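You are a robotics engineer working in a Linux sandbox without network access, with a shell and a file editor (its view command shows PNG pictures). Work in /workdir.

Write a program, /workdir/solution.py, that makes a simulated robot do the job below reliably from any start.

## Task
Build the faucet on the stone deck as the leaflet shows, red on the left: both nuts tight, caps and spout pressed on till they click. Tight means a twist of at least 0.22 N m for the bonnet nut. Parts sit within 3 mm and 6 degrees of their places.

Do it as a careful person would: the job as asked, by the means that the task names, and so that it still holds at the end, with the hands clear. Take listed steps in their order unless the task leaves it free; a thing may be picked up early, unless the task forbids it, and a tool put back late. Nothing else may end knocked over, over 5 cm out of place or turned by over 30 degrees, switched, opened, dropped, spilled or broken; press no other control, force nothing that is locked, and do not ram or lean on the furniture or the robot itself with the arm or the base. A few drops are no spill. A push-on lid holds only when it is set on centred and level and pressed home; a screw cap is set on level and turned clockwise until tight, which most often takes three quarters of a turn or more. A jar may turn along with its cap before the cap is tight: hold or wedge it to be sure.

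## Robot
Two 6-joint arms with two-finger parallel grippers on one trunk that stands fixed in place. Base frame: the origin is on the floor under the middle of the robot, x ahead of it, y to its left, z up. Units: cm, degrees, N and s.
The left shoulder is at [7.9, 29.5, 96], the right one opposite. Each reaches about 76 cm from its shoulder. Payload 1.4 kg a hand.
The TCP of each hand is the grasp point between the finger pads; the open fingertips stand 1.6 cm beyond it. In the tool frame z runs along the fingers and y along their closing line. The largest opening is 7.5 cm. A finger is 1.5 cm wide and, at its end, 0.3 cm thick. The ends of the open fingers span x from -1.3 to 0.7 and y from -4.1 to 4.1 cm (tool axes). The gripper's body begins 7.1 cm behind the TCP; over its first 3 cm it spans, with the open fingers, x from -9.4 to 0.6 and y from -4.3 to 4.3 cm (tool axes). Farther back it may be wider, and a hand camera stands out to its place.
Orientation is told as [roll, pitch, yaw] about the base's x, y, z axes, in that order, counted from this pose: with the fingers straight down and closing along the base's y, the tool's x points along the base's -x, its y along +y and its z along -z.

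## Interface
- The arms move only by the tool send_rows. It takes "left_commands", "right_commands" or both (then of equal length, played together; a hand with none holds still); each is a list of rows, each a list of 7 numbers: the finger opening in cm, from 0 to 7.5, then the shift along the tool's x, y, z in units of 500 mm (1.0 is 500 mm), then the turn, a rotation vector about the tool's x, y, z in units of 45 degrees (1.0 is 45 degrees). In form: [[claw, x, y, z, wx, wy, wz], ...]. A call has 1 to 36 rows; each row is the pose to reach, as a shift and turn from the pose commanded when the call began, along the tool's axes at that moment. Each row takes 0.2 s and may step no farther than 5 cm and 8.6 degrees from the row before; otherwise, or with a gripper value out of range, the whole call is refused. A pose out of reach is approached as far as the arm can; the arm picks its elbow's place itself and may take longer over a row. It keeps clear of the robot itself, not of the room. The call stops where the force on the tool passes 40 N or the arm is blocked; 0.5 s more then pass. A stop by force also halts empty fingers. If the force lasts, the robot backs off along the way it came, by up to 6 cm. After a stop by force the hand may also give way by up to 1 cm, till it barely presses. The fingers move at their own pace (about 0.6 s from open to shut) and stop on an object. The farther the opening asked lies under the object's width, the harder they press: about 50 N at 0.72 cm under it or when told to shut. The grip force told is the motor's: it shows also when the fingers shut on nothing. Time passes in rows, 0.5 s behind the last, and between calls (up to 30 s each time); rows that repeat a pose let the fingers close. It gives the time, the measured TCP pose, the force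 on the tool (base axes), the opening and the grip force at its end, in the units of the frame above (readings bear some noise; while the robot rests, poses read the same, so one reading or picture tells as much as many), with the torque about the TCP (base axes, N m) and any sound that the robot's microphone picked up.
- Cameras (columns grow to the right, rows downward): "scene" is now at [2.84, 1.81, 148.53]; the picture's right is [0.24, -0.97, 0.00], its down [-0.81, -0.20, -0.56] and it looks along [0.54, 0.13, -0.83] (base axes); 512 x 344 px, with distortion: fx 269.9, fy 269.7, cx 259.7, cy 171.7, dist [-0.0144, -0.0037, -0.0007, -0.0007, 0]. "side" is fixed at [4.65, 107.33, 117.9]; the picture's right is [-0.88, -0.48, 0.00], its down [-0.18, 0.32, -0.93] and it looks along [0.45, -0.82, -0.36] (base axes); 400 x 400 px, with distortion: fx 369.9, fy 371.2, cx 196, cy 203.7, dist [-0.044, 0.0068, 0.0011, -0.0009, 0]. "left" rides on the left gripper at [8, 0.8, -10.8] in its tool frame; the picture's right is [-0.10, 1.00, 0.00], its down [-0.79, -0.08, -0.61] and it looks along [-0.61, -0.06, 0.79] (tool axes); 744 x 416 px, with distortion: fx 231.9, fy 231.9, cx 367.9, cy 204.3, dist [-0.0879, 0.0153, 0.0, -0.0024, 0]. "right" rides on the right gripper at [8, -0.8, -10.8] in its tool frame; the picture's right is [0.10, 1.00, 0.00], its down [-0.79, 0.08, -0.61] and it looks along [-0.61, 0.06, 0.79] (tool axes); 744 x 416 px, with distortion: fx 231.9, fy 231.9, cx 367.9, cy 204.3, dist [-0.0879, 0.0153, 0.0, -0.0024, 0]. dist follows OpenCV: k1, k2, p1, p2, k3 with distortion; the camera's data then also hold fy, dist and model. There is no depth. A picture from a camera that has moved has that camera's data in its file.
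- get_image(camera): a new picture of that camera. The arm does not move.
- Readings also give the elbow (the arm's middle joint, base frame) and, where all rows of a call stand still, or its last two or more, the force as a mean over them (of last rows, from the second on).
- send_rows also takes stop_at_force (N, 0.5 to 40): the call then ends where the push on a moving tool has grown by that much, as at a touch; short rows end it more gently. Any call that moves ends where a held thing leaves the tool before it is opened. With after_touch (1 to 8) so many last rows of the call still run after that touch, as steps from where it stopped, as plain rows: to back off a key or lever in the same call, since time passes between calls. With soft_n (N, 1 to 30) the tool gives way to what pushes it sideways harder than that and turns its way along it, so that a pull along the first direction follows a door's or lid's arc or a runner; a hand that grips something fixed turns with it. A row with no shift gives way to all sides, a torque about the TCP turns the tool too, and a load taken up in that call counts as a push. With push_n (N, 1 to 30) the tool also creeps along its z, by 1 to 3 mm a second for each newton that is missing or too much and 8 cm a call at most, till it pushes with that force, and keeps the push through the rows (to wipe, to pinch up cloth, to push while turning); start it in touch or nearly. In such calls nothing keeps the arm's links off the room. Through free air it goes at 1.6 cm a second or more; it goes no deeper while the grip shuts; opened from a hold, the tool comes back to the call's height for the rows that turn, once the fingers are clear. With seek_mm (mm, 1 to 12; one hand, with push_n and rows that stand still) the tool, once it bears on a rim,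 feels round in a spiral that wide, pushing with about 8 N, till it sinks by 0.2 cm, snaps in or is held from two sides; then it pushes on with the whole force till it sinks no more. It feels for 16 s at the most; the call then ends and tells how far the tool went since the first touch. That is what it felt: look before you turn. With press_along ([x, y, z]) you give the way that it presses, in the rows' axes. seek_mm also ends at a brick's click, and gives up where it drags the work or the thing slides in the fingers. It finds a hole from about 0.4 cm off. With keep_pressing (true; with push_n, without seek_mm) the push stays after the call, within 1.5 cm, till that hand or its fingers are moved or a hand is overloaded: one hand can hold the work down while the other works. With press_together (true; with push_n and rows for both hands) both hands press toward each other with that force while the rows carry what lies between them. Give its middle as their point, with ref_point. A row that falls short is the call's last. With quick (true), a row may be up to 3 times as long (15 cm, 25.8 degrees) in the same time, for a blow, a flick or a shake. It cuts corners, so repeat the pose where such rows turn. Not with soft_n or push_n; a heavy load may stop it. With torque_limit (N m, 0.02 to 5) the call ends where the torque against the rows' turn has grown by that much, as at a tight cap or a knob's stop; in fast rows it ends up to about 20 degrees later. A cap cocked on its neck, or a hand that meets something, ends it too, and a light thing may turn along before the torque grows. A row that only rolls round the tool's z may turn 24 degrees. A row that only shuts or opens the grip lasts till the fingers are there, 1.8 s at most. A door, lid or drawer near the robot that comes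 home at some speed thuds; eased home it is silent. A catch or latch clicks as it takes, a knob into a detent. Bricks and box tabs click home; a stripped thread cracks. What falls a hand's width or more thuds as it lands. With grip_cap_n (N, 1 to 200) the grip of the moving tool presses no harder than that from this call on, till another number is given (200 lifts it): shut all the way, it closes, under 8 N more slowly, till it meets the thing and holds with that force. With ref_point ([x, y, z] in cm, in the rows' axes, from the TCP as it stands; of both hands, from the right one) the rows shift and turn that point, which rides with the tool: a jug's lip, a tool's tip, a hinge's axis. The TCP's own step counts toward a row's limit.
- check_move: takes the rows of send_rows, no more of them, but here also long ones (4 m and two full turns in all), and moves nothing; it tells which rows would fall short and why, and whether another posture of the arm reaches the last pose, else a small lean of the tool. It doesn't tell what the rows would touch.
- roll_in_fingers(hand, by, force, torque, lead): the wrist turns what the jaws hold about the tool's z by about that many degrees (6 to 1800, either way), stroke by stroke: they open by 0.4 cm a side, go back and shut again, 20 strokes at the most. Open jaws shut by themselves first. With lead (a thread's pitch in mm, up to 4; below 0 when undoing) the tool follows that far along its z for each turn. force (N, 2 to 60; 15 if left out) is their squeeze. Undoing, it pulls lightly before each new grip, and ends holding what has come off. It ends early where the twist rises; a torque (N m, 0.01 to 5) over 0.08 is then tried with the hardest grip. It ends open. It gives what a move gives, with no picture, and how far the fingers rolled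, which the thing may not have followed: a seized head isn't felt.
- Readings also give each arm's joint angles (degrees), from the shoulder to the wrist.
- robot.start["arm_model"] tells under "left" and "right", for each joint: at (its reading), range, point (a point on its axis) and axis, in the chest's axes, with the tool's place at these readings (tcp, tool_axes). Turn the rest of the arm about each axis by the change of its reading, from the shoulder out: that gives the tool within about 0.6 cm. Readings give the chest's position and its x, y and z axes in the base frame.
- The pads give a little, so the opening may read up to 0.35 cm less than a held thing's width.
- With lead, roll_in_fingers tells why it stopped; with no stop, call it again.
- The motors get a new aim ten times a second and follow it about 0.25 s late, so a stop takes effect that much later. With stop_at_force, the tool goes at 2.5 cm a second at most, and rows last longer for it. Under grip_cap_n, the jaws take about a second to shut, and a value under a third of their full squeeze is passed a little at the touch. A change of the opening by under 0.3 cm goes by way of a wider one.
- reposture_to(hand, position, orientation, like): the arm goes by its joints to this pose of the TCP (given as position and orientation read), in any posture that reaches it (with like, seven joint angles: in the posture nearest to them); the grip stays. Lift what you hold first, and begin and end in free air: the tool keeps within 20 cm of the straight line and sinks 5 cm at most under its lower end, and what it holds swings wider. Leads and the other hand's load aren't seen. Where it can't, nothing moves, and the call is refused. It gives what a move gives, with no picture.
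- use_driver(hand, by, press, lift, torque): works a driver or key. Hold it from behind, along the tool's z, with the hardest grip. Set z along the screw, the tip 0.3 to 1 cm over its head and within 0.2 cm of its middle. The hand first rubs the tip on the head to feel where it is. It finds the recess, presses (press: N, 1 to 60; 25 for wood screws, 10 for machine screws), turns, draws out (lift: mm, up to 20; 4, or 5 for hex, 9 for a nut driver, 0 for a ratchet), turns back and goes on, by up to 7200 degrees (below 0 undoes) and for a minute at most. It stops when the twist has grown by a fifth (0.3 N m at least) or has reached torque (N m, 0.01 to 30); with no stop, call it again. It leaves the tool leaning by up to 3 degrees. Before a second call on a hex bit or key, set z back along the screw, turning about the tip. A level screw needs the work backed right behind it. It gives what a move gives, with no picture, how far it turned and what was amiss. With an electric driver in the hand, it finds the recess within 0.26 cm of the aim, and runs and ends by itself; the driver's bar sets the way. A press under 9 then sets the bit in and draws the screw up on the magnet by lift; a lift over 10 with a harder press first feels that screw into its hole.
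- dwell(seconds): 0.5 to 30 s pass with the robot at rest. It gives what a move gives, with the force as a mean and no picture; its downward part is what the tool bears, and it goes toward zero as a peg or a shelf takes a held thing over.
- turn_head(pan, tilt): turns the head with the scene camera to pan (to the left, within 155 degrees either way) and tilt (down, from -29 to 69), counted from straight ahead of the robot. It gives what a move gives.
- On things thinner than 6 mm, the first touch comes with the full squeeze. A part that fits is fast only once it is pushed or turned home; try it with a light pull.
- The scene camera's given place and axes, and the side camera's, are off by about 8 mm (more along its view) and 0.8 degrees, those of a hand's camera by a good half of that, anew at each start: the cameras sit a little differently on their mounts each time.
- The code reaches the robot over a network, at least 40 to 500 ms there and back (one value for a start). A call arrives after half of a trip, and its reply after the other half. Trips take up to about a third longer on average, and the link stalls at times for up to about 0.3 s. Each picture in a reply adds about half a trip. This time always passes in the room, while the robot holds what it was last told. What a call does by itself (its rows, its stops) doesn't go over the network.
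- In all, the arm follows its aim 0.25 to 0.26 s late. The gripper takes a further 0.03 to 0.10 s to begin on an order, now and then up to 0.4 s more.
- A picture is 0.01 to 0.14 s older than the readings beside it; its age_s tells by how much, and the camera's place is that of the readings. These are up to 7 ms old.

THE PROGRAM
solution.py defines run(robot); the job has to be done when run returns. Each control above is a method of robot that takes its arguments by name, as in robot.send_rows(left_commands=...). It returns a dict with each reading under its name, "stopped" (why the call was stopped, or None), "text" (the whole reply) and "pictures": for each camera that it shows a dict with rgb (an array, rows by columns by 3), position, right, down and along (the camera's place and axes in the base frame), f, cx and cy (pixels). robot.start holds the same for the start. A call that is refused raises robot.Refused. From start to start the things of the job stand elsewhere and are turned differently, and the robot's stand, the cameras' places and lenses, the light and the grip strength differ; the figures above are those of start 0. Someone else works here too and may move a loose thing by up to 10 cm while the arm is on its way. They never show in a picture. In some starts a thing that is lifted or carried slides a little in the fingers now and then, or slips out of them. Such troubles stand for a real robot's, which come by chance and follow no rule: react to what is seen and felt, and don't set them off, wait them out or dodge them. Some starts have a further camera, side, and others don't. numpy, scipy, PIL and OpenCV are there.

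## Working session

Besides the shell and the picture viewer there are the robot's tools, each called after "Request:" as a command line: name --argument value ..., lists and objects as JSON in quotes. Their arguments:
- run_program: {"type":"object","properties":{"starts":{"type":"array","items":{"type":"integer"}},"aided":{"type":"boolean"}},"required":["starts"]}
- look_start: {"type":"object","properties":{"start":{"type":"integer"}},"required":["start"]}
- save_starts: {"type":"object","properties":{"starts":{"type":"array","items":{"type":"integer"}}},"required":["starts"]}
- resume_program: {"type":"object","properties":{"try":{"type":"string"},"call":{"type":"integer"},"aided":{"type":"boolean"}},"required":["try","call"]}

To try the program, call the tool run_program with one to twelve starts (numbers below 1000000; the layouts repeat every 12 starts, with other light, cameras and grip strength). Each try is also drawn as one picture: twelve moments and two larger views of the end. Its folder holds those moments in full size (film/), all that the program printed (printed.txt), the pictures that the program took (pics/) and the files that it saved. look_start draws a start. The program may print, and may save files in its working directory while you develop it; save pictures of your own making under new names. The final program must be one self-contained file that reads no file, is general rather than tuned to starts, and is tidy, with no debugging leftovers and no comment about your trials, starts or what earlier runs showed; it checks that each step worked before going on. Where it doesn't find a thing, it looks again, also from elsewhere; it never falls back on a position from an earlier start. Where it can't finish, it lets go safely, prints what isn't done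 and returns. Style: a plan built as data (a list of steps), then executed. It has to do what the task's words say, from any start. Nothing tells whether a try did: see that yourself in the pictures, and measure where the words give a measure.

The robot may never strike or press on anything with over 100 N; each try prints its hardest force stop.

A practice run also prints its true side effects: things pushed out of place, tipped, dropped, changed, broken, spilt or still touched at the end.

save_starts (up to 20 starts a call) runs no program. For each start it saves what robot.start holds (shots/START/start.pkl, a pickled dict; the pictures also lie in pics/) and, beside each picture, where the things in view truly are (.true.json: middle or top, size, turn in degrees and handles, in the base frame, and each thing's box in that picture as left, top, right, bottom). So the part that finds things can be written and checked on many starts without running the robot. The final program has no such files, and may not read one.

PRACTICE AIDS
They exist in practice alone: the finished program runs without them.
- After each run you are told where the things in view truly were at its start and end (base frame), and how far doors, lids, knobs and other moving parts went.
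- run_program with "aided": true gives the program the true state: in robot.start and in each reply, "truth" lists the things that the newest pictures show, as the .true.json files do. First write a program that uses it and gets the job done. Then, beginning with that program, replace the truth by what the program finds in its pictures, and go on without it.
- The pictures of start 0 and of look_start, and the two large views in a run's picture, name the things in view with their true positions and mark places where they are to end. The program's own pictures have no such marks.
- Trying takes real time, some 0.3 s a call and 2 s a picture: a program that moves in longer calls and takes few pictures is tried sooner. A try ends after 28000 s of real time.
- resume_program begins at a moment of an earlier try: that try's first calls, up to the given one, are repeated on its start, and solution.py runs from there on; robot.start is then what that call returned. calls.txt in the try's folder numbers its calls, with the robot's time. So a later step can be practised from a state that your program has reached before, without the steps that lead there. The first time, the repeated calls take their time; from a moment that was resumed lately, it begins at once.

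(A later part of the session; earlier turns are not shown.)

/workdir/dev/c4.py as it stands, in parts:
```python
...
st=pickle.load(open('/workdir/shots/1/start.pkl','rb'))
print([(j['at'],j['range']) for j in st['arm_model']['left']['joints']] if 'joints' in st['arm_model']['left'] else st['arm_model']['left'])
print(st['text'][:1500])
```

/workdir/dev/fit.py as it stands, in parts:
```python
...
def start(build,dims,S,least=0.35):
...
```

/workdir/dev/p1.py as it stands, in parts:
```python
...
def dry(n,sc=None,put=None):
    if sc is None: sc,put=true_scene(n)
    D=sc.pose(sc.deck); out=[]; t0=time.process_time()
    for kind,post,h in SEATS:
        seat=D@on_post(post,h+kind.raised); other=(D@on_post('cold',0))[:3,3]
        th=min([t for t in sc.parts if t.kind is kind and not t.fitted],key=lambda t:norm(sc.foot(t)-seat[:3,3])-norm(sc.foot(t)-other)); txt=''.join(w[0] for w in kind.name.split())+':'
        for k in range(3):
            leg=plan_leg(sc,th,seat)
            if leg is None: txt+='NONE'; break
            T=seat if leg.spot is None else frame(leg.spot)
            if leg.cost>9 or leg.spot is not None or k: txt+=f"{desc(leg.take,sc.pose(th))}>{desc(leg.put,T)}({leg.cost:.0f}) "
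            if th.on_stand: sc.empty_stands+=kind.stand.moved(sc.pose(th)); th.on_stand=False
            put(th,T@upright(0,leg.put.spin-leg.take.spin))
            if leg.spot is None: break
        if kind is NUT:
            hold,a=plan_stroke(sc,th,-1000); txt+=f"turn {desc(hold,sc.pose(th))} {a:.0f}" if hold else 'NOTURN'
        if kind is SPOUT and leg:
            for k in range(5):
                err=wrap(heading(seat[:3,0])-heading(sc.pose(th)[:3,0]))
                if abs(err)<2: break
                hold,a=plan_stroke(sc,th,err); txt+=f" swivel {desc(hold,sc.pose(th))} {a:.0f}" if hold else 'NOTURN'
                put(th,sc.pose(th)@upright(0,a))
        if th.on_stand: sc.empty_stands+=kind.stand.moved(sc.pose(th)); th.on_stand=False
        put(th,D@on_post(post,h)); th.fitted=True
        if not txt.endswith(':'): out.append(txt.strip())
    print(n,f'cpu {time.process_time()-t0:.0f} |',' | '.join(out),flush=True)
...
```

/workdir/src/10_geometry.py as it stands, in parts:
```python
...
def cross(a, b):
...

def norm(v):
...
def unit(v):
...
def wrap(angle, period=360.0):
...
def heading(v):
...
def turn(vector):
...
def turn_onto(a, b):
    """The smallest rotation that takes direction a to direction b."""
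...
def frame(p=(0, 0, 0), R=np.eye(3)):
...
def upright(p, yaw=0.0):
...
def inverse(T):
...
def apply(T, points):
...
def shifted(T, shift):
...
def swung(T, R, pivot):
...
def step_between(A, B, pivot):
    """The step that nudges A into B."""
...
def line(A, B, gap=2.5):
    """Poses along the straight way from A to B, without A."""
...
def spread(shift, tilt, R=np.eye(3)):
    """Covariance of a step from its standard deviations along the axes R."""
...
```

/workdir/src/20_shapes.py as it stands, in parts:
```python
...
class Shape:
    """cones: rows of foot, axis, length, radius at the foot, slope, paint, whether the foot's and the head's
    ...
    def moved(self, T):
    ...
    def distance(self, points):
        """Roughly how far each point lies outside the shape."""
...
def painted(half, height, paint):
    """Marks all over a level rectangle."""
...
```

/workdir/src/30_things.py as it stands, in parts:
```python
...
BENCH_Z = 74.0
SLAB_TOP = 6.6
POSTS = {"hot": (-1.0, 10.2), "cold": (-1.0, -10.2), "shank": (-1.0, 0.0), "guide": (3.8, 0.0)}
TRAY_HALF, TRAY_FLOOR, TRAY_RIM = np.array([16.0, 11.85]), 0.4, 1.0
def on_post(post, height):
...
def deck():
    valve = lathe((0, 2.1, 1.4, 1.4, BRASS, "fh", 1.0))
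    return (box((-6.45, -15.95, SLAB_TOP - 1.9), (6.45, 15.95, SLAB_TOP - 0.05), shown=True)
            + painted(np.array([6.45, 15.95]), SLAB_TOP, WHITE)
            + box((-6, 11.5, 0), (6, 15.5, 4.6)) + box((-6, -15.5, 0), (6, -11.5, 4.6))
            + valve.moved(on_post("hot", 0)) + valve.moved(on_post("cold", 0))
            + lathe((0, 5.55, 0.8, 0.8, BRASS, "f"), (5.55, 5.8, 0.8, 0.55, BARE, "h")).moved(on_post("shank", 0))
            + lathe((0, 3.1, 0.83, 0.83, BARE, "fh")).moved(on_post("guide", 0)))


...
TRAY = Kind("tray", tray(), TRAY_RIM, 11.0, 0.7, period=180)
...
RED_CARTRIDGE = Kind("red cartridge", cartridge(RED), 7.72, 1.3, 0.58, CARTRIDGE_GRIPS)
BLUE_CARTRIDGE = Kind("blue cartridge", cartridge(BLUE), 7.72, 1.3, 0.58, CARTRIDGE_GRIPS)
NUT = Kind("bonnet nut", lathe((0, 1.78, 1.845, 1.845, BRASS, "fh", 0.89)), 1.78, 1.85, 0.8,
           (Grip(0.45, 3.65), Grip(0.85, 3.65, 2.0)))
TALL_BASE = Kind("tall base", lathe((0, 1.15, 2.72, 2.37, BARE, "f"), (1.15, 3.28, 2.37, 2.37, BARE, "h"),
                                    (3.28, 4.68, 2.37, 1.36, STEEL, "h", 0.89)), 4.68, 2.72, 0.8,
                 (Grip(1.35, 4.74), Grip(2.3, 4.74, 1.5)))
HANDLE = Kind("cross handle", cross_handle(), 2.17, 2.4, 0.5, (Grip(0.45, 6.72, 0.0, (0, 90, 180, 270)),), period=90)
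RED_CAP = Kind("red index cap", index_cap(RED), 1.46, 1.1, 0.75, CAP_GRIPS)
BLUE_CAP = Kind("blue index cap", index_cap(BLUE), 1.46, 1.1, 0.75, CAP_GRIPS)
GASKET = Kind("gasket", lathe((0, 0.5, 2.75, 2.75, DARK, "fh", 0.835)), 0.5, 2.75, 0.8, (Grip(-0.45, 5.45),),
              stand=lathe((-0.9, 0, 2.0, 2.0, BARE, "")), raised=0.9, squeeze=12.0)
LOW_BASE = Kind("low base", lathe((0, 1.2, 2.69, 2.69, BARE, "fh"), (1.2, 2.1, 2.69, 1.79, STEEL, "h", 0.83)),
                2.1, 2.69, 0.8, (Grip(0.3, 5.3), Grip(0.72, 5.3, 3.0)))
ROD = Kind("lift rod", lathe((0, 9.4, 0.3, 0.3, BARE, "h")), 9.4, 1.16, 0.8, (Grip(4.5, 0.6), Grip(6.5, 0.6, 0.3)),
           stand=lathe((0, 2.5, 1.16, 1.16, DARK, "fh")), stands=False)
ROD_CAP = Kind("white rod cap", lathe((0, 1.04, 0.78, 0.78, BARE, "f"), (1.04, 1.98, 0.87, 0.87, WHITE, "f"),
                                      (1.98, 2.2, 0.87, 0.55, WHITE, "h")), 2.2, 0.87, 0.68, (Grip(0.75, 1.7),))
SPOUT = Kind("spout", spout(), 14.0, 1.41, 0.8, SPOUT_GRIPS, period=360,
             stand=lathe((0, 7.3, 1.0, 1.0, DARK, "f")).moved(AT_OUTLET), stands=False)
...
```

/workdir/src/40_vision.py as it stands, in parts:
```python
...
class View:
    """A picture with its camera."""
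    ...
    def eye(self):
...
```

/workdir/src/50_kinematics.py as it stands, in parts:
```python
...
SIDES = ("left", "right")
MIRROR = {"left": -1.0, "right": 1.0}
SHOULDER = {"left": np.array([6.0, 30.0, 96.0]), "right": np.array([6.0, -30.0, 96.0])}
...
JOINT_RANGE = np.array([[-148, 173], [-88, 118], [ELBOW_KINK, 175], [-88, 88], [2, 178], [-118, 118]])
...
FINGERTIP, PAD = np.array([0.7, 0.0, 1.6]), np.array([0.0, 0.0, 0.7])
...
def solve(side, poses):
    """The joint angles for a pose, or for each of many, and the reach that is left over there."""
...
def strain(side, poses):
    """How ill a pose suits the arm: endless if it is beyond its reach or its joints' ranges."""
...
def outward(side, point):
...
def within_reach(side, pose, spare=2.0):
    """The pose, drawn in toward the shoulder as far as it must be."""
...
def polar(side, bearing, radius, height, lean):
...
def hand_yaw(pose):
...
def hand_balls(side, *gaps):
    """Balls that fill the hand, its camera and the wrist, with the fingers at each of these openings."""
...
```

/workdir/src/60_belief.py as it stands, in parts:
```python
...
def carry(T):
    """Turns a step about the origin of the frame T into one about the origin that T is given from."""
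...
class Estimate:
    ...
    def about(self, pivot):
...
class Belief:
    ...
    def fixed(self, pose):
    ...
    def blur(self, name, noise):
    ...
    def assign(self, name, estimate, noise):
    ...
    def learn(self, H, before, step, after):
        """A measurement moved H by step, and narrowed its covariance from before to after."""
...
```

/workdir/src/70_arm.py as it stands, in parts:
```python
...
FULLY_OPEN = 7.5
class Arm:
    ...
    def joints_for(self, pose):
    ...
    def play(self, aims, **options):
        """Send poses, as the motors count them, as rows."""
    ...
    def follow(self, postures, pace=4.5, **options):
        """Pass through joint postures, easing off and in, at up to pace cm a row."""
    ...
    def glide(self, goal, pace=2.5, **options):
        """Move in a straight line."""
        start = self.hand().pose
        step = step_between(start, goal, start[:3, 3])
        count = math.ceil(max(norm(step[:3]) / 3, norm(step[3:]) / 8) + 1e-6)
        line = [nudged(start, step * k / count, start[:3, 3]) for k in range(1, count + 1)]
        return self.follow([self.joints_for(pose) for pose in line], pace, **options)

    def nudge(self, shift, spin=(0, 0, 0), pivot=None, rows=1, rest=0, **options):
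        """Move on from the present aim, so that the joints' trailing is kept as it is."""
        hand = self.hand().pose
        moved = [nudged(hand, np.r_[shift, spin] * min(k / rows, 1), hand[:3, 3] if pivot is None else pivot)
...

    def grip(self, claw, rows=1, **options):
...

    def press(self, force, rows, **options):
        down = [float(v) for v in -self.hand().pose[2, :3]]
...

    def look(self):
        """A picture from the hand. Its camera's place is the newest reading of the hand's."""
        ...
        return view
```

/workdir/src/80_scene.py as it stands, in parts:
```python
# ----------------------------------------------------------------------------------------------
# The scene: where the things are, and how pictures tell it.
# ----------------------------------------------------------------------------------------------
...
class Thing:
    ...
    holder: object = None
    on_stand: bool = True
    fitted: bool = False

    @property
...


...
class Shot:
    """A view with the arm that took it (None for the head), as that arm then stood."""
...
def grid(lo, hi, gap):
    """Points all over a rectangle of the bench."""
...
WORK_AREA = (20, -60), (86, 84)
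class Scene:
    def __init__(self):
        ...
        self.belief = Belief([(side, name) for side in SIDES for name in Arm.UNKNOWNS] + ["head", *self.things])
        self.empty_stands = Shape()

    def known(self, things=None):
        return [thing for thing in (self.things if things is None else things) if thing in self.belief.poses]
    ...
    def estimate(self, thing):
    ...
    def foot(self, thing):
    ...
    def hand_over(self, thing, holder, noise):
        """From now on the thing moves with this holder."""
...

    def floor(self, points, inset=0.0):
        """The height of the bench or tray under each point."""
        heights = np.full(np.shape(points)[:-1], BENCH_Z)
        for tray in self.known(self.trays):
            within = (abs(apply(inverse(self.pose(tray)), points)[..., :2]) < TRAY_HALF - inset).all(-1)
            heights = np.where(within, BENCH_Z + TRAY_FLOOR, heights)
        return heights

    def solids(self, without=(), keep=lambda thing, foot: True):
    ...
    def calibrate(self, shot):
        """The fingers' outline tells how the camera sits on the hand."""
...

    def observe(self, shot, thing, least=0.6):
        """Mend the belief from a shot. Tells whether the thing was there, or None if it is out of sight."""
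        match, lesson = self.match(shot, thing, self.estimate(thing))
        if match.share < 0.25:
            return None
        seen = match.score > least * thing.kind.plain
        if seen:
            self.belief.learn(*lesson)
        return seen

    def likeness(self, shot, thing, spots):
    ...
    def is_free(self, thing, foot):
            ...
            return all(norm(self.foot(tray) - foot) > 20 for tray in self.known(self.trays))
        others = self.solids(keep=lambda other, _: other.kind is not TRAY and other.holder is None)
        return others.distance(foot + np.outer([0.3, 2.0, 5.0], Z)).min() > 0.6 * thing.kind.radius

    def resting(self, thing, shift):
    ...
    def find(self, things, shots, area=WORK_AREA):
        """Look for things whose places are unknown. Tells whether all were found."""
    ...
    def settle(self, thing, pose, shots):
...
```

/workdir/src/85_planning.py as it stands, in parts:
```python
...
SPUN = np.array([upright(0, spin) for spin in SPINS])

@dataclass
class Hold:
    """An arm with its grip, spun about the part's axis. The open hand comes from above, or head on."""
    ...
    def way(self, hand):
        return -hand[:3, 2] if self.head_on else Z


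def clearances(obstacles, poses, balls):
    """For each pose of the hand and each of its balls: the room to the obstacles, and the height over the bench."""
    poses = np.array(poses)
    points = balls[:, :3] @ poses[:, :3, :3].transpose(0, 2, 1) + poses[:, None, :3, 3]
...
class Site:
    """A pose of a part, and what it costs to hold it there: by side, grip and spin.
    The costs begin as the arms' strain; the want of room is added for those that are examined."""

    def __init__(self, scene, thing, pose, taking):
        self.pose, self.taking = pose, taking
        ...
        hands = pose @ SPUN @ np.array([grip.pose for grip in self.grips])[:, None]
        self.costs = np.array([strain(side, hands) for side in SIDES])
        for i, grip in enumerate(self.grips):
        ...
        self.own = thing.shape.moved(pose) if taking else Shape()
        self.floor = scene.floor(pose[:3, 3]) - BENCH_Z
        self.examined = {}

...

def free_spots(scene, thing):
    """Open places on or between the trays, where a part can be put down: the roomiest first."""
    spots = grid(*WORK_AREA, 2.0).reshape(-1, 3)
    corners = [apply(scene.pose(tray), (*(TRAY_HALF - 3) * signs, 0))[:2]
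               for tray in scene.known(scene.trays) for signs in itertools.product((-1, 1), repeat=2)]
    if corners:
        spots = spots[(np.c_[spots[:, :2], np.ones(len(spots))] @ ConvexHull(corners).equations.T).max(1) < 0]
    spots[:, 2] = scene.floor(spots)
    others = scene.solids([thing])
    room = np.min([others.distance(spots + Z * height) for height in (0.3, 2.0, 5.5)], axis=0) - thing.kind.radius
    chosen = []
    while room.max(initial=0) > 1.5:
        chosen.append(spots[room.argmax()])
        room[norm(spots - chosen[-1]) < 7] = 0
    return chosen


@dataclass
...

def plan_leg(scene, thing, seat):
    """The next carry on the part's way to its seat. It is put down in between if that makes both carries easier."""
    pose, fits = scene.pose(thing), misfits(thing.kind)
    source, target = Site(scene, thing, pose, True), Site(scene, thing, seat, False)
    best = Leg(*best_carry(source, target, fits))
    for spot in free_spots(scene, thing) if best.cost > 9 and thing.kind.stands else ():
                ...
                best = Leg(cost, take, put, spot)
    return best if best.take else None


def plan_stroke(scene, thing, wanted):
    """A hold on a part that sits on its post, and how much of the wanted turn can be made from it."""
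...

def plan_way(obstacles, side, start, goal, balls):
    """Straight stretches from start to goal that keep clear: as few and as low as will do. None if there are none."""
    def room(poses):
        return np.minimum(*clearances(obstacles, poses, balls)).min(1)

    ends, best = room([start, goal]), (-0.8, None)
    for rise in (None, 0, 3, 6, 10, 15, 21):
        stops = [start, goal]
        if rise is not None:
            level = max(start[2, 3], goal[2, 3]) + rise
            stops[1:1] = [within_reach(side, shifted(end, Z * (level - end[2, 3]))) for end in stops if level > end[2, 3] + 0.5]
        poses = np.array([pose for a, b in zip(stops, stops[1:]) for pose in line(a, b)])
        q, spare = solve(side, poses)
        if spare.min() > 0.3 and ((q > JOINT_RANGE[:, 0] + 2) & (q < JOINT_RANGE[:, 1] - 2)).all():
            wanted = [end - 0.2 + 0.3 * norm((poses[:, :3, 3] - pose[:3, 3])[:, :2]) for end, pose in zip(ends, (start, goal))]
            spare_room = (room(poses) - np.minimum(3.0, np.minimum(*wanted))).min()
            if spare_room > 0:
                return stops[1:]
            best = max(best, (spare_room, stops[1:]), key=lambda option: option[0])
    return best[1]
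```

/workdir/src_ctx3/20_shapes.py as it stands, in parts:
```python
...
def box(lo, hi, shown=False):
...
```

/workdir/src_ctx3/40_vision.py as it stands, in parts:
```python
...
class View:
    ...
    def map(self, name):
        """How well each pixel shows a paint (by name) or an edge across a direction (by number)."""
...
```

```bash
cd /workdir; python3 - <<'EOF'
p='src/80_scene.py'; s=open(p).read()
s=s.replace('''    on_stand: bool = True
    fitted: bool = False
''','''    on_stand: bool = True
    clicked: bool = False
''')
s=s.replace('''    def floor(self, points, inset=0.0):
        """The height of the bench or tray under each point."""
        heights = np.full(np.shape(points)[:-1], BENCH_Z)
        for tray in self.known(self.trays):
            within = (abs(apply(inverse(self.pose(tray)), points)[..., :2]) < TRAY_HALF - inset).all(-1)
            heights = np.where(within, BENCH_Z + TRAY_FLOOR, heights)
        return heights
''','''    def forget(self, thing):
        self.last_seen[thing] = self.foot(thing)
        thing.holder = None
        del self.belief.poses[thing]

    def floor(self, points, slab=True):
        """The height of the bench, tray or slab under each point."""
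        heights = np.full(np.shape(points)[:-1], BENCH_Z)
        for thing in self.known(self.trays + [self.deck] * slab):
            half, top = (SLAB_HALF, SLAB_TOP) if thing is self.deck else (TRAY_HALF, TRAY_FLOOR)
            within = (abs(apply(inverse(self.pose(thing)), points)[..., :2]) < half).all(-1)
            heights = np.where(within, BENCH_Z + top, heights)
        return heights

    def room(self, feet, others):
        """How much free space there is round things that stand at these feet."""
        rooms = [np.min([shape.distance(feet + Z * height) for height in (0.3, 2.0, 5.0)], axis=0)
                 for shape in (Shape(others.cones), others)]
        return np.where(feet[..., 2] > BENCH_Z + SLAB_TOP / 2, *rooms)
''')
s=s.replace('''        self.empty_stands = Shape()

''','''        self.empty_stands, self.last_seen = Shape(), {}

''')
s=s.replace('''        others = self.solids(keep=lambda other, _: other.kind is not TRAY and other.holder is None)
        return others.distance(foot + np.outer([0.3, 2.0, 5.0], Z)).min() > 0.6 * thing.kind.radius
''','''        return self.room(foot, self.solids(keep=lambda other, _: other.kind is not TRAY)) > 0.6 * thing.kind.radius
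''')
s=s.replace('''    def observe(self, shot, thing, least=0.6):
        """Mend the belief from a shot. Tells whether the thing was there, or None if it is out of sight."""
        match, lesson = self.match(shot, thing, self.estimate(thing))
        if match.share < 0.25:
            return None
        seen = match.score > least * thing.kind.plain
        if seen:
            self.belief.learn(*lesson)
        return seen
''','''    def observe(self, shot, thing, least=0.6, upset=None):
        """Mend the belief from a shot. Tells whether the thing was there, or None if it is out of sight.
        upset is the covariance of a shift that the thing may or may not have made since it was last seen."""
        match, lesson = self.match(shot, thing, self.estimate(thing))
        if match.share < 0.25:
            return None
        least *= thing.kind.plain
        if upset is not None and match.score < 0.95 * thing.kind.plain:
            self.belief.blur(thing, upset)
            other, other_lesson = self.match(shot, thing, self.estimate(thing))
            if other.score > max(match.score + 0.07, least):
                match, lesson = other, other_lesson
            else:
                self.belief.blur(thing, -upset)
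        if match.score > least:
            self.belief.learn(*lesson)
        return match.score > least

    def pinch(self, thing, arm, pad):
        """The arm's fingers have shut on the thing at its point pad: that lies midway between them, and its axis along them."""
        self.hand_over(thing, arm, spread((0.07, 0.3, 0.07), 1.5) + spread(0, (0, 0, 3), inverse(arm.hand().pose)[:3, :3]))
        held = self.belief.frame(thing)
        point, axis = apply(held.pose, pad), held.pose[:3, 2]
        H = np.array([held.about(point)[1], cross(axis, Y) @ held.about(point)[3:]])
        before = H @ self.belief.cov @ H.T + np.diag([0.02, 0.5]) ** 2
        self.belief.learn(H, before, -np.array([point[1], math.degrees(axis[1])]), np.zeros((2, 2)))
''')
open(p,'w').write(s)

p='src/30_things.py'; s=open(p).read()
s=s.replace('SLAB_TOP = 6.6\n','SLAB_HALF, SLAB_TOP = np.array([6.45, 15.95]), 6.6\n')
s=s.replace('''    return (box((-6.45, -15.95, SLAB_TOP - 1.9), (6.45, 15.95, SLAB_TOP - 0.05), shown=True)
            + painted(np.array([6.45, 15.95]), SLAB_TOP, WHITE)
''','''    return (box((*-SLAB_HALF, SLAB_TOP - 1.9), (*SLAB_HALF, SLAB_TOP - 0.05), shown=True) + painted(SLAB_HALF, SLAB_TOP, WHITE)
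''')
open(p,'w').write(s)

p='src/85_planning.py'; s=open(p).read()
s=s.replace('''    """A pose of a part, and what it costs to hold it there: by side, grip and spin.
''','''    """A pose of a part, and what it costs to hold it there and up to rise over it: by side, grip and spin.
''')
s=s.replace('def __init__(self, scene, thing, pose, taking):','def __init__(self, scene, thing, pose, taking, rise=1.5):')
s=s.replace('self.costs = np.array([strain(side, hands) for side in SIDES])','self.costs = np.array([np.maximum(strain(side, hands), strain(side, frame(Z * rise) @ hands)) for side in SIDES])')
s=s.replace('scene.floor(pose[:3, 3]) - BENCH_Z','scene.floor(pose[:3, 3], slab=False) - BENCH_Z')
a=s.index('def free_spots'); b=s.index('@dataclass\nclass Leg')
s=s[:a]+'''def free_spots(scene, thing):
    """Open places on the slab and on or between the trays, where a part can be put down: the roomiest first."""
    spots = grid(*WORK_AREA, 1.5).reshape(-1, 3)
    corners = [apply(scene.pose(other), (*((SLAB_HALF if other is scene.deck else TRAY_HALF) - 3) * signs, 0))[:2]
               for other in scene.known([scene.deck, *scene.trays]) for signs in itertools.product((-1, 1), repeat=2)]
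    spots = spots[(np.c_[spots[:, :2], np.ones(len(spots))] @ ConvexHull(corners).equations.T).max(1) < 0]
    spots[:, 2] = scene.floor(spots)
    around = scene.floor(spots[:, None] + (thing.kind.radius + 1) * SPUN[::6, :3, 0])
    spots = spots[(around == spots[:, 2:]).all(1)]
    room, chosen = scene.room(spots, scene.solids([thing])) - thing.kind.radius, []
    while room.max(initial=0) > 1.5:
        chosen.append(spots[room.argmax()])
        room[norm(spots - chosen[-1]) < 7] = 0
    return chosen


'''+s[b:]
s=s.replace('def plan_leg(scene, thing, seat):','def plan_leg(scene, thing, seat, rise):')
s=s.replace('Site(scene, thing, seat, False)\n','Site(scene, thing, seat, False, rise)\n')
s=s.replace('''    return best if best.take else None
''','''    return replace(best, put=replace(best.put, head_on=best.take.head_on)) if best.take else None
''')
a=s.index('def plan_way')
s=s[:a]+'''def plan_way(obstacles, side, start, goal, balls):
    """Straight stretches from start to goal that keep clear: as few and as low as will do. None if there are none."""
    def room(poses):
        return np.minimum(*clearances(obstacles, poses, balls)).min(1)

    ends, best = room([start, goal]), (-0.8, None)
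    for by_home, rise in itertools.product((False, True), (None, 0, 3, 6, 10, 15, 21)):
        stops, level = [start, goal], max(start[2, 3], goal[2, 3]) + (rise or 0)
        if rise is not None:
            stops[1:1] = [within_reach(side, shifted(end, Z * (level - end[2, 3]))) if level > end[2, 3] + 0.5 else None for end in stops]
        if by_home:
            stops.insert(len(stops) // 2, polar(side, heading(outward(side, (start + goal)[:3, 3] / 2)), 40, level, 25))
        stops = [stop for stop in stops if stop is not None]
        poses = np.array([pose for a, b in zip(stops, stops[1:]) for pose in line(a, b)])
        q, spare = solve(side, poses)
        if spare.min() > 0.3 and ((q > JOINT_RANGE[:, 0] + 2) & (q < JOINT_RANGE[:, 1] - 2)).all():
            wanted = [end - 0.2 + 0.3 * norm((poses[:, :3, 3] - pose[:3, 3])[:, :2]) for end, pose in zip(ends, (start, goal))]
            spare_room = (room(poses) - np.minimum(3.0, np.minimum(*wanted))).min()
            if spare_room > 0:
                return stops[1:]
            best = max(best, (spare_room, stops[1:]), key=lambda option: option[0])
    return best[1]
'''
open(p,'w').write(s)

p='src/70_arm.py'; s=open(p).read()
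a=s.index('        start = self.hand().pose\n        step = step_between(start, goal'); b=s.index('    def nudge')
s=s[:a]+'''        return self.follow([self.joints_for(pose) for pose in line(self.hand().pose, goal)], pace, **options)

'''+s[b:]
a=s.index('    def press'); b=s.index('    def look')
s=s[:a]+'''    def press(self, force, rows, way=-Z, **options):
        return self.play([self.aim] * rows, push_n=force, press_along=[float(v) for v in way @ self.hand().pose[:3, :3]], **options)

'''+s[b:]
open(p,'w').write(s)
EOF
cat > src/90_worker.py <<'EOF'


# ----------------------------------------------------------------------------------------------
# The worker: moving about, looking, taking things and letting them go.
# ----------------------------------------------------------------------------------------------

class Mishap(Exception):
    """Something went wrong that another try may mend."""


PARKED = {side: polar(side, -50 * MIRROR[side], 26, 102, 0) for side in SIDES}
# For each round of looking about: the head's turn, and each hand's lookouts as bearing, radius and lean.
ROUNDS = ((0, {"left": ((25, 36, 10), (-5, 44, 15), (-30, 36, 5)), "right": ((-15, 36, 10), (15, 44, 15), (40, 40, 5))}),
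          (20, {"left": ((20, 52, 25), (0, 55, 30), (-18, 52, 25)), "right": ((-10, 50, 25), (15, 55, 30), (35, 55, 30))}),
          (-25, {"left": ((55, 34, 0), (5, 26, 0), (-45, 32, 0)), "right": ((-35, 32, 0), (0, 26, 0), (45, 30, 0))}))
SHOVED = spread((0.7, 0.7, 0.05), (1, 1, 8))


class Worker:
    def __init__(self, robot):
        self.robot, self.scene = robot, Scene()
        self.arms = {side: Arm(robot, self.scene.belief, side) for side in SIDES}
        self.out = set(SIDES)  # the arms that are not parked
        self.holds = {}  # how each arm has its fingers round a thing
        self.head = robot.start["head pan, tilt"]

    def held(self, arm):
        return next((thing for thing in self.scene.parts if thing.holder is arm), None)

    def checked(self, arm, reply):
        """Make sure that a move went through, and that what the hand held is still in it."""
        thing = self.held(arm)
        if thing and arm.gap < max(self.holds[arm].grip.width - 0.6, 0.15):
            self.scene.forget(thing)
            raise Mishap(f"the {thing.kind.name} slipped out of the fingers")
        if reply["stopped"]:
            raise Mishap(reply["stopped"])

    def move(self, arm, goal, pace=2.5):
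        self.checked(arm, arm.glide(goal, pace))

    def travel(self, arm, goal):
        thing, balls = self.held(arm), hand_balls(arm.side, round(arm.gap, 1))
        if thing:
            skin = apply(self.scene.belief.poses[thing], thing.shape.skin)
            balls = np.vstack([balls, np.c_[skin, np.full(len(skin), 0.1)]])
        stops = plan_way(self.scene.solids([thing]), arm.side, arm.hand().pose, goal, balls)
        if stops is None:
            raise Mishap(f"the {arm.side} hand has no clear way")
        for stop in stops:
            self.move(arm, stop, 3.5 if thing else 4.5)

    def creep(self, arm, miss, way, backs):
        """Close in on a goal, coming against this way. miss tells the shift that is still to go."""
        for back in backs:
            self.checked(arm, arm.nudge(miss() + back * way, rows=2))
        for _ in range(3):
            if norm(cross(miss(), way)) > 0.1:
                self.checked(arm, arm.nudge(miss() + backs[-1] * way, rows=2))

    def park(self, *sides):
        for side in SIDES:
            if side in sides and side in self.out:
                self.travel(self.arms[side], PARKED[side])
                self.out.remove(side)

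    def employ(self, side):
        """That arm, with the other out of its way."""
        self.park(*set(SIDES) - {side})
        self.out.add(side)
        return self.arms[side]

    def upset(self, thing):
        """How the thing may have shifted unseen."""
        if isinstance(thing.holder, Arm):
            held = self.scene.belief.poses[thing]
            about_pads = carry(frame(PAD - held[:3, 3]))
            return about_pads @ spread((0.4, 0.02, 0.4), (0.3, 8, 0.3)) @ about_pads.T + spread((0, 0, 0.4), 0, held[:3, :3])
        if thing is self.scene.deck:
            return spread((0.5, 0.5, 0.01), (0.05, 0.05, 1.5))
        return None if thing.holder else SHOVED

    def look(self, arm, *things):
        """Take a picture from the hand. Gives the shot, and for each thing whether it was seen."""
        shot = Shot(arm.look(), arm, arm.q, arm.gap)
        return shot, {thing: self.scene.observe(shot, thing, upset=self.upset(thing)) for thing in self.scene.known(things)}

    def look_out(self, arm, bearing, radius, lean, height=98):
        arm.claw = FULLY_OPEN
        self.travel(arm, within_reach(arm.side, polar(arm.side, bearing, radius, height, lean)))
        shot, _ = self.look(arm)
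        self.scene.calibrate(shot)
        return shot

    def look_from_head(self, pan):
        self.park(*SIDES)
        self.robot.turn_head(pan=self.head[0] + pan, tilt=self.head[1])
        shot = Shot(View(self.robot.get_image(camera="scene")["pictures"]["scene"]))
        belief, pose = self.scene.belief, shot.view.pose
        belief.assign("head", belief.fixed(pose), spread((0.7, 0.7, 1.2), 0.7, pose[:3, :3]))
        return shot

    def survey(self, things):
        """Look over the whole bench, from ever new places, till these things are found."""
        scene = self.scene
        for pan, lookouts in ROUNDS:
            shots = [self.look_out(self.employ(side), *lookout) for side in SIDES for lookout in lookouts[side]]
            shots.insert(0, self.look_from_head(pan))
            for shot, thing in itertools.product(shots, scene.known([scene.deck, *scene.trays])):
                scene.observe(shot, thing, 0.7)
            if scene.find([scene.deck], shots):
                scene.find(scene.trays, shots)
                scene.find(scene.parts + scene.rings, shots)
            if scene.known(things) == things:
                return
        raise Mishap("cannot find the " + ", ".join(thing.kind.name for thing in things if not scene.known([thing])))

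    def search(self, thing):
        """Find a thing whose place is unknown: first round where it was last seen."""
        if thing in self.scene.last_seen:
            near = self.scene.last_seen[thing]
            side = min(SIDES, key=lambda side: norm(near - SHOULDER[side]) - 8 * (side in self.out))
            arm, shots = self.employ(side), []
            bearing, radius = heading(outward(side, near)), np.clip(norm((near - SHOULDER[side])[:2]) - 8, 28, 55)
            for aside in (-8, 8):
                shots.append(self.look_out(arm, bearing + aside, radius, max(0, 1.5 * (radius - 36)), 96))
            for shot in shots:
                self.scene.observe(shot, self.scene.deck, 0.7)
            if self.scene.find([thing], shots, (near[:2] - 18, near[:2] + 18)):
                return
        self.survey([thing])

    def confirm(self, arm, thing, *others):
        """Look whether the thing is still where the hand is heading."""
        before = self.scene.foot(thing)
        _, seen = self.look(arm, *others, thing)
        if seen[thing] is False and not thing.holder:
            self.scene.forget(thing)
            raise Mishap(f"the {thing.kind.name} is not where it was")
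        if norm(self.scene.foot(thing) - before) > 1.5:
            raise Mishap(f"the {thing.kind.name} has moved")

    def approach(self, thing, hold):
        """Bring the open hand round the thing."""
        def goal(back=0.0):
            return hold.hand(scene.pose(thing), back)

        scene, arm = self.scene, self.employ(hold.side)
        neighbours = [other for other in scene.known() if other is not thing and not other.holder
                      and (other.kind.large or norm(scene.foot(other) - scene.foot(thing)) < 14)]
        arm.claw = hold.grip.opening
        self.travel(arm, within_reach(arm.side, goal(hold.clear(thing) + 2.5), 1.5))
        self.holds[arm] = hold
        self.confirm(arm, thing, *neighbours)
        self.move(arm, goal(2.0))
        self.confirm(arm, thing)
        self.creep(arm, lambda: (goal() - arm.hand().pose)[:3, 3], hold.way(goal()), (1.2, 0.6, 0.25, 0.0))
        return arm

    def shut(self, arm, thing):
        arm.grip(0.0, grip_cap_n=thing.kind.squeeze)
        if not -0.55 < arm.gap - self.holds[arm].grip.width < 0.3 or arm.gap < 0.15:
            raise Mishap(f"the fingers missed the {thing.kind.name}")

    def take(self, thing, hold):
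        """Close the fingers on a thing. From then on it counts as held."""
        arm = self.approach(thing, hold)
        self.shut(arm, thing)
        if thing.on_stand:
            self.scene.empty_stands += thing.kind.stand.moved(self.scene.pose(thing))
            thing.on_stand = False
        self.scene.pinch(thing, arm, apply(hold.hand(np.eye(4)), PAD))
        return arm

    def lift(self, arm, height):
        self.move(arm, within_reach(arm.side, shifted(arm.hand().pose, Z * height), 1.0), 2.0)

    def withdraw(self, arm, thing):
        """Open the fingers and draw them clear of the thing."""
        hold, hand = self.holds.pop(arm), arm.hand().pose
        arm.grip(hold.grip.opening)
        for back in (2.0, hold.clear(thing) + 1.0):
            self.move(arm, within_reach(arm.side, shifted(hand, hold.way(hand) * back), 1.0))

    def hand_for(self, arm, hold, target):
        """The hand's pose that brings what it holds to the target, spun about the target's axis as the hold has it."""
        thing = self.held(arm)
        hand = target @ inverse(self.scene.belief.poses[thing])
        spin = wrap(hand_yaw(hold.hand(target)) - hand_yaw(hand))
        if thing.kind.period and abs(wrap(spin, thing.kind.period)) < 6:
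            spin -= wrap(spin, thing.kind.period)
        return swung(hand, turn(target[:3, 2] * spin), target[:3, 3])

    def set_down(self, arm, hold, spot):
        thing, scene = self.held(arm), self.scene
        self.travel(arm, within_reach(arm.side, self.hand_for(arm, hold, frame(spot + Z * 3.5)), 1.5))
        self.look(arm, scene.deck, thing)
        self.move(arm, self.hand_for(arm, hold, frame(spot + Z * (0.5 + thing.kind.raised))), 1.5)
        arm.press(3, 6)
        scene.settle(thing, scene.pose(thing), [])
        self.withdraw(arm, thing)
EOF
cat > src/92_fitter.py <<'EOF'


# ----------------------------------------------------------------------------------------------
# The fitter: the steps that the plan is made of.
# ----------------------------------------------------------------------------------------------

@dataclass(frozen=True)
class Seat:
    """How a part goes onto its post. Heights are those of its foot over the slab."""
    height: float
    entry: float  # here it is level with the top of what it goes onto
    mouth: float  # here the close fit begins
    force: float
    clicks: bool = False


SEATS = {RED_CARTRIDGE: Seat(0.0, 2.1, 2.1, 9), BLUE_CARTRIDGE: Seat(0.0, 2.1, 2.1, 9), NUT: Seat(1.6, 7.72, 4.8, 6),
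         TALL_BASE: Seat(0.0, 7.72, 3.6, 7), HANDLE: Seat(4.8, 7.72, 7.72, 8),
         RED_CAP: Seat(7.0, 7.72, 7.72, 5, True), BLUE_CAP: Seat(7.0, 7.72, 7.72, 5, True),
         GASKET: Seat(0.0, 5.8, 5.8, 4), LOW_BASE: Seat(0.5, 5.8, 5.8, 6), ROD: Seat(0.0, 3.1, 3.1, 4),
         ROD_CAP: Seat(8.4, 9.4, 9.4, 4, True), SPOUT: Seat(2.6, 5.8, 5.8, 8, True)}
CORES = RED_CARTRIDGE, BLUE_CARTRIDGE, ROD  # the parts that others are threaded onto
CLICK_FORCE = 28
TIGHT = 0.5  # N m as read, with the wrist's friction in it
SQUARE = 2.5  # degrees
SINKING = 0.022  # cm that the hand's reading sinks for each N that it presses


class Fitter(Worker):
    def __init__(self, robot):
        super().__init__(robot)
        self.parts = {}  # by kind and post
        self.leg = None

    def part(self, kind, post):
        """The part that goes there. Of two alike, each goes to the post on its side."""
        if (kind, post) not in self.parts:
            deck = self.scene.pose(self.scene.deck)
            free = [thing for thing in self.scene.parts if thing.kind is kind and thing not in self.parts.values()]
            self.parts[kind, post] = max(self.scene.known(free), default=free[0],
                                         key=lambda thing: POSTS[post][1] * deck[:3, 1] @ self.scene.foot(thing))
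        return self.parts[kind, post]

    def core(self, post):
        """The cartridge or rod that stands in the post, if any, in a list."""
        return [thing for (kind, its_post), thing in self.parts.items()
                if kind in CORES and its_post == post and thing.holder is self.scene.deck]

    def on_axis(self, post, height):
        """The frame at this height on the post, leaning as its core does."""
        pose = on_post(post, height)
        for core in self.core(post):
            core = self.scene.belief.poses[core]
            pose = frame(apply(core, Z * height), turn_onto(Z, core[:3, 2]))
        return self.scene.pose(self.scene.deck) @ pose

    def on_deck(self, thing):
        """The height of the thing's foot over the slab, and how far it is turned from its proper way."""
        pose = inverse(self.scene.pose(self.scene.deck)) @ self.scene.pose(thing)
        return pose[2, 3] - SLAB_TOP, wrap(heading(pose[:3, 0]), thing.kind.period) if thing.kind.period else 0.0

    def find_all(self):
        self.survey([self.scene.deck, *self.scene.parts])

    def fit(self, kind, post):
        scene, seat, thing = self.scene, SEATS[kind], self.part(kind, post)
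        while thing.holder is not scene.deck:
            if not scene.known([thing]):
                self.search(thing)
            if not thing.holder:
                lowest = seat.height + kind.raised
                self.leg = plan_leg(scene, thing, self.on_axis(post, lowest), seat.entry + 1 - lowest)
                if not self.leg:
                    raise Mishap(f"the {kind.name} is out of reach")
                arm = self.take(thing, self.leg.take)
                self.lift(arm, 4.0)
                self.look(arm, thing)
            if self.leg.spot is None:
                self.insert(thing.holder, self.leg.put, post)
            else:
                self.set_down(thing.holder, self.leg.put, self.leg.spot)

    def insert(self, arm, hold, post):
        def hand(height):
            return self.hand_for(arm, hold, self.on_axis(post, height))

        def miss(height):
            return lambda: self.on_axis(post, height)[:3, 3] - scene.foot(thing)

        def stuck():
            return self.on_deck(thing)[0] + SINKING * seat.force > seat.mouth - 0.35

        scene, thing = self.scene, self.held(arm)
        seat, watched = SEATS[thing.kind], (scene.deck, *self.core(post), thing)
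        self.travel(arm, within_reach(arm.side, hand(seat.entry + 3.5), 1.5))
        self.look(arm, *watched)
        self.move(arm, hand(seat.entry + 1.4), 1.0)
        self.look(arm, *watched)
        self.creep(arm, miss(seat.entry), Z, (0.9, 0.6, 0.35))
        self.look(arm, *watched)
        self.creep(arm, miss(seat.mouth), Z, np.arange(0.2, seat.entry - seat.mouth + 0.21, 0.7)[::-1])
        arm.press(seat.force, 6 + round((seat.mouth - seat.height) * 3.5))
        if stuck():
            arm.press(max(seat.force, 8), 5, seek_mm=4)
        self.checked(arm, {"stopped": stuck() and f"the {thing.kind.name} does not go on"})
        height, yaw = self.on_deck(thing)
        if seat.clicks and abs(yaw) < SQUARE:
            self.click(arm, thing)
        self.leave(arm, thing, post, max(height + SINKING * seat.force, seat.height))

    def click(self, arm, thing):
        """Press hard. The arm's joints give way outward under a load, so it presses a little toward the shoulder."""
        way = unit(-Z - 0.4 * outward(arm.side, arm.hand().pose[:3, 3]))
        thing.clicked = "snap" in arm.press(CLICK_FORCE, 10, way)["text"]

    def leave(self, arm, thing, post, height):
        """Let go of a part on its post, and look how it sits."""
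        scene, seat = self.scene, SEATS[thing.kind]
        deck = scene.pose(scene.deck)
        yaw = heading((inverse(deck) @ scene.pose(thing))[:3, 0])
        pose = inverse(deck) @ self.on_axis(post, (height + seat.height) / 2) @ upright(0, yaw)
        doubt = spread((0.04, 0.04, 0.15 + (height - seat.height) / 2), (1, 1, 4))
        thing.holder = scene.deck
        scene.belief.assign(thing, scene.belief.fixed(pose), doubt)
        self.withdraw(arm, thing)
        self.look(arm, scene.deck, thing)

    def press_home(self, kind, post):
        """Press a part again till it has clicked, or is down on its seat."""
        seat, thing = SEATS[kind], self.part(kind, post)
        if thing.clicked or not seat.clicks and self.on_deck(thing)[0] < seat.height + 0.25:
            return
        hold, _ = plan_stroke(self.scene, thing, 0)
        if not hold:
            raise Mishap(f"the {kind.name} is out of reach")
        arm = self.take(thing, hold)
        arm.press(seat.force, 8)
        height = self.on_deck(thing)[0]
        self.click(arm, thing)
        self.leave(arm, thing, post, max(height, seat.height))
        if not thing.clicked if seat.clicks else self.on_deck(thing)[0] > seat.height + 0.25:
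            raise Mishap(f"the {kind.name} does not go home")

    def swing(self, arm, pose, angle, **options):
        """Turn the hand round the axis of this pose, till it is that far from where its hold has it."""
        hold = self.holds[arm]
        now = wrap(hand_yaw(arm.hand().pose) - hand_yaw(hold.hand(pose)))
        angles = np.linspace(now, angle, math.ceil(abs(angle - now) / 8) + 2)[1:]
        return arm.follow([arm.joints_for(hold.hand(pose @ upright(0, a))) for a in angles], **options)

    def tighten(self, kind, post):
        def twist():
            return (arm.torque + cross(arm.hand().pose[:3, 3] - pose[:3, 3], arm.force) / 100)[2]

        nut = self.part(kind, post)
        hold, stroke = plan_stroke(self.scene, nut, -360)
        if not hold:
            raise Mishap("the nut is out of reach")
        arm, pose = self.approach(nut, hold), self.scene.pose(nut)
        for _ in range(round(1800 / -stroke)):
            self.shut(arm, nut)
            stopped = self.swing(arm, pose, stroke, torque_limit=0.15)["stopped"]
            for _ in range(5 * bool(stopped)):
                if twist() < TIGHT:
                    arm.nudge(0 * Z, -4 * Z, pose[:3, 3], rest=2)
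            if twist() >= TIGHT:
                self.scene.belief.poses[nut][2, 3] = SLAB_TOP + 1.2
                return self.withdraw(arm, nut)
            arm.grip(hold.grip.opening)
            pose = shifted(pose, Z * stroke / 3600)
            self.checked(arm, self.swing(arm, pose, 0.0))
        raise Mishap("the nut does not get tight")

    def square(self, kind, post):
        """Turn a part on its post till it points the proper way."""
        thing = self.part(kind, post)
        for _ in range(5):
            height, yaw = self.on_deck(thing)
            if abs(yaw) < SQUARE:
                return
            hold, stroke = plan_stroke(self.scene, thing, -yaw)
            if not hold:
                break
            pose = self.scene.pose(thing)
            arm = self.take(thing, hold)
            self.swing(arm, pose, stroke, torque_limit=0.5)
            self.leave(arm, thing, post, height)
        raise Mishap(f"the {kind.name} does not turn into line")

    def recover(self):
        """After a mishap: lift what is still held, and draw empty hands clear."""
        for arm, hold in list(self.holds.items()):
            hand = arm.hand().pose
            if not self.held(arm):
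                arm.grip(self.holds.pop(arm).grip.opening)
            arm.glide(within_reach(arm.side, shifted(hand, (Z if self.held(arm) else hold.way(hand)) * 6), 1.5), 2.0)

    def stand_clear(self):
        self.park(*SIDES)
EOF
cat > src/99_plan.py <<'EOF'


# ----------------------------------------------------------------------------------------------
# The plan, in the leaflet's order.
# ----------------------------------------------------------------------------------------------

def both(kind, *actions):
    return [(action, kind, post) for post in ("hot", "cold") for action in actions]


PLAN = [
    ("find_all",),
    ("fit", RED_CARTRIDGE, "hot"), ("press_home", RED_CARTRIDGE, "hot"),
    ("fit", BLUE_CARTRIDGE, "cold"), ("press_home", BLUE_CARTRIDGE, "cold"),
    *both(NUT, "fit", "press_home", "tighten"),
    *both(TALL_BASE, "fit", "press_home"),
    *both(HANDLE, "fit", "press_home", "square"),
    ("fit", RED_CAP, "hot"), ("press_home", RED_CAP, "hot"),
    ("fit", BLUE_CAP, "cold"), ("press_home", BLUE_CAP, "cold"),
    ("fit", GASKET, "shank"),
    ("fit", LOW_BASE, "shank"), ("press_home", LOW_BASE, "shank"),
    ("fit", ROD, "guide"), ("press_home", ROD, "guide"),
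    ("fit", ROD_CAP, "guide"), ("press_home", ROD_CAP, "guide"),
    ("fit", SPOUT, "shank"), ("square", SPOUT, "shank"), ("press_home", SPOUT, "shank"), ("square", SPOUT, "shank"),
]
TRIES = 5


def describe(step):
    return " ".join(getattr(word, "name", word) for word in step)


def carry_out(fitter, step):
    """Tells whether the step was done."""
    for attempt in range(TRIES):
        try:
            if attempt:
                fitter.recover()
            getattr(fitter, step[0])(*step[1:])
            return True
        except (Mishap, fitter.robot.Refused) as mishap:
            print(f"{describe(step)}: {mishap}")
    return False


def run(robot):
    fitter = Fitter(robot)
    left = list(itertools.dropwhile(lambda step: carry_out(fitter, step), PLAN))
    carry_out(fitter, ("stand_clear",))
    print("Not done: " + "; ".join(map(describe, left)) if left else "The faucet is built.")
EOF
python3 - <<'EOF'
p='/workdir/src/85_planning.py'; s=open(p).read()
s=s.replace('''        return -hand[:3, 2] if self.head_on else Z
''','''        return -hand[:3, 2] if self.head_on else Z

    def clear(self, thing):
        """How far back along that way the fingers are clear of the thing."""
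        return 1 + (thing.kind.radius + 1 if self.head_on else thing.kind.height - self.grip.tip)
''')
open(p,'w').write(s)
import pickle
st=pickle.load(open('/workdir/shots/0/start.pkl','rb')); print({k:(v if k not in('pictures','arm_model','text') else '..') for k,v in st.items()})
EOF
cd dev; sed -i "s/leg=plan_leg(sc,th,seat)/leg=plan_leg(sc,th,seat,S.entry+1-S.height-kind.raised)/; s/^SEATS=/ORDER=/; s/in SEATS:/in ORDER:/; s/        seat=D@on_post/        S=SEATS[kind]; seat=D@on_post/; s/not t.fitted/not t.clicked/; s/th.fitted=True/th.clicked=True/" p1.py;  python3 p1.py 0 1 2 3 4 5 > /tmp/a & python3 p1.py 6 7 8 9 10 11 > /tmp/b; wait; cat /tmp/a /tmp/b
```

```text
{'stopped': None, 'text': '..', 'time': 0.0, 'left_position': [33.41, 21.46, 99.64], 'left_orientation': [0.2, -0.6, -0.6], 'left_ft_force': [-0.5, 0.9, -1.5], 'left_ft_torque': [-0.02, -0.01, -0.02], 'left_finger_gap': 7.49, 'left_gripper_force': 0.1, 'left_joint angles': [15.3, 12.2, 0.0, 87.2, 80.1, 90.4, 14.7], 'left_elbow': [13.3, 27.98, 121.81], 'right_position': [26.45, -7.51, 99.64], 'right_orientation': [-0.1, -0.5, 0.6], 'right_ft_force': [-0.9, 0.1, -0.9], 'right_ft_torque': [-0.02, -0.01, 0.01], 'right_finger_gap': 7.49, 'right_gripper_force': 0.0, 'right_joint angles': [42.4, 13.8, 0.0, 85.3, 80.6, 90.4, 41.8], 'right_elbow': [12.09, -24.4, 121.6], 'chest position': [-0.0, -0.0, 96.0], 'chest axes': [[1.0, -0.0004, 0.0], [0.0004, 1.0, 0.0], [0.0, 0.0, 1.0]], 'head pan, tilt': [13.7, 56.3], 'pictures': '..', 'arm_model': '..'}
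0 cpu 6 | bn:turn L30/5.6/58 -120 | bn:turn L36/6.0/58 -120
1 cpu 10 | bn:turn L52/6.0/57 -120 | bn:turn L56/5.0/47 -90 | tb:NONE | wrc:R22/20.3/-0>R22/15.6/-2(8) L52/18.1/1>L52/6.7/-1(4) | s:R78/16.9/-8>R78/6.2/-10(13)  swivel L52/5.2/45 -30
2 cpu 8 | bn:turn L22/6.5/57 -120 | bn:turn L45/6.0/57 -120 | s:R78/21.8/-8>R78/4.2/-44(10)
3 cpu 7 | bn:turn L30/7.5/60 -120 | bn:turn L30/5.8/61 -120
4 cpu 6 | bn:turn L30/7.2/59 -120 | bn:turn L49/5.3/58 -120 | s:R78/21.8/-8>R78/3.7/-41(10)
5 cpu 10 | bn:turn L49/4.2/63 -120 | bn:turn L12/15.5/59 -120 | s:R78/19.6/-15>R78/5.6/-6(17)  swivel L30/8.0/51 -120 swivel L41/6.0/81z -45
6 cpu 6 | bn:turn L30/7.8/57 -120 | bn:turn R49/6.4/57 -120
7 cpu 5 | bn:turn L30/6.5/58 -120 | bn:turn L49/5.0/57 -120 | s:R78/23.0/-3>R78/5.6/-43(9)
8 cpu 10 | bn:turn L22/6.2/60 -120 | bn:turn R49/4.7/60 -120
9 cpu 17 | bn:turn L65/2.0/63 -120 | bn:turn R78/4.1/49 -98 | ch:R52/14.0/-68>R52/3.0/-19(9) | lr:R71/23.4/-4>R71/1.5/-3(11) | wrc:R49/27.2/-1>R49/4.8/1(11) L65/11.3/-3>L65/5.3/2(5)
10 cpu 8 | bn:turn L12/7.5/60 -120 | bn:turn L36/5.4/61 -120 | wrc:R12/15.9/1>R12/18.5/-2(6) L41/20.0/1>L41/11.3/3(2) | s:R78/26.7/-9>R78/5.6/-41(9)
11 cpu 9 | bn:turn L30/5.1/62 -120 | bn:turn L52/4.6/61 -120 | tb:NONE | lb:NONE | s:R78/16.9/-8>R78/2.9/-45(12)
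```

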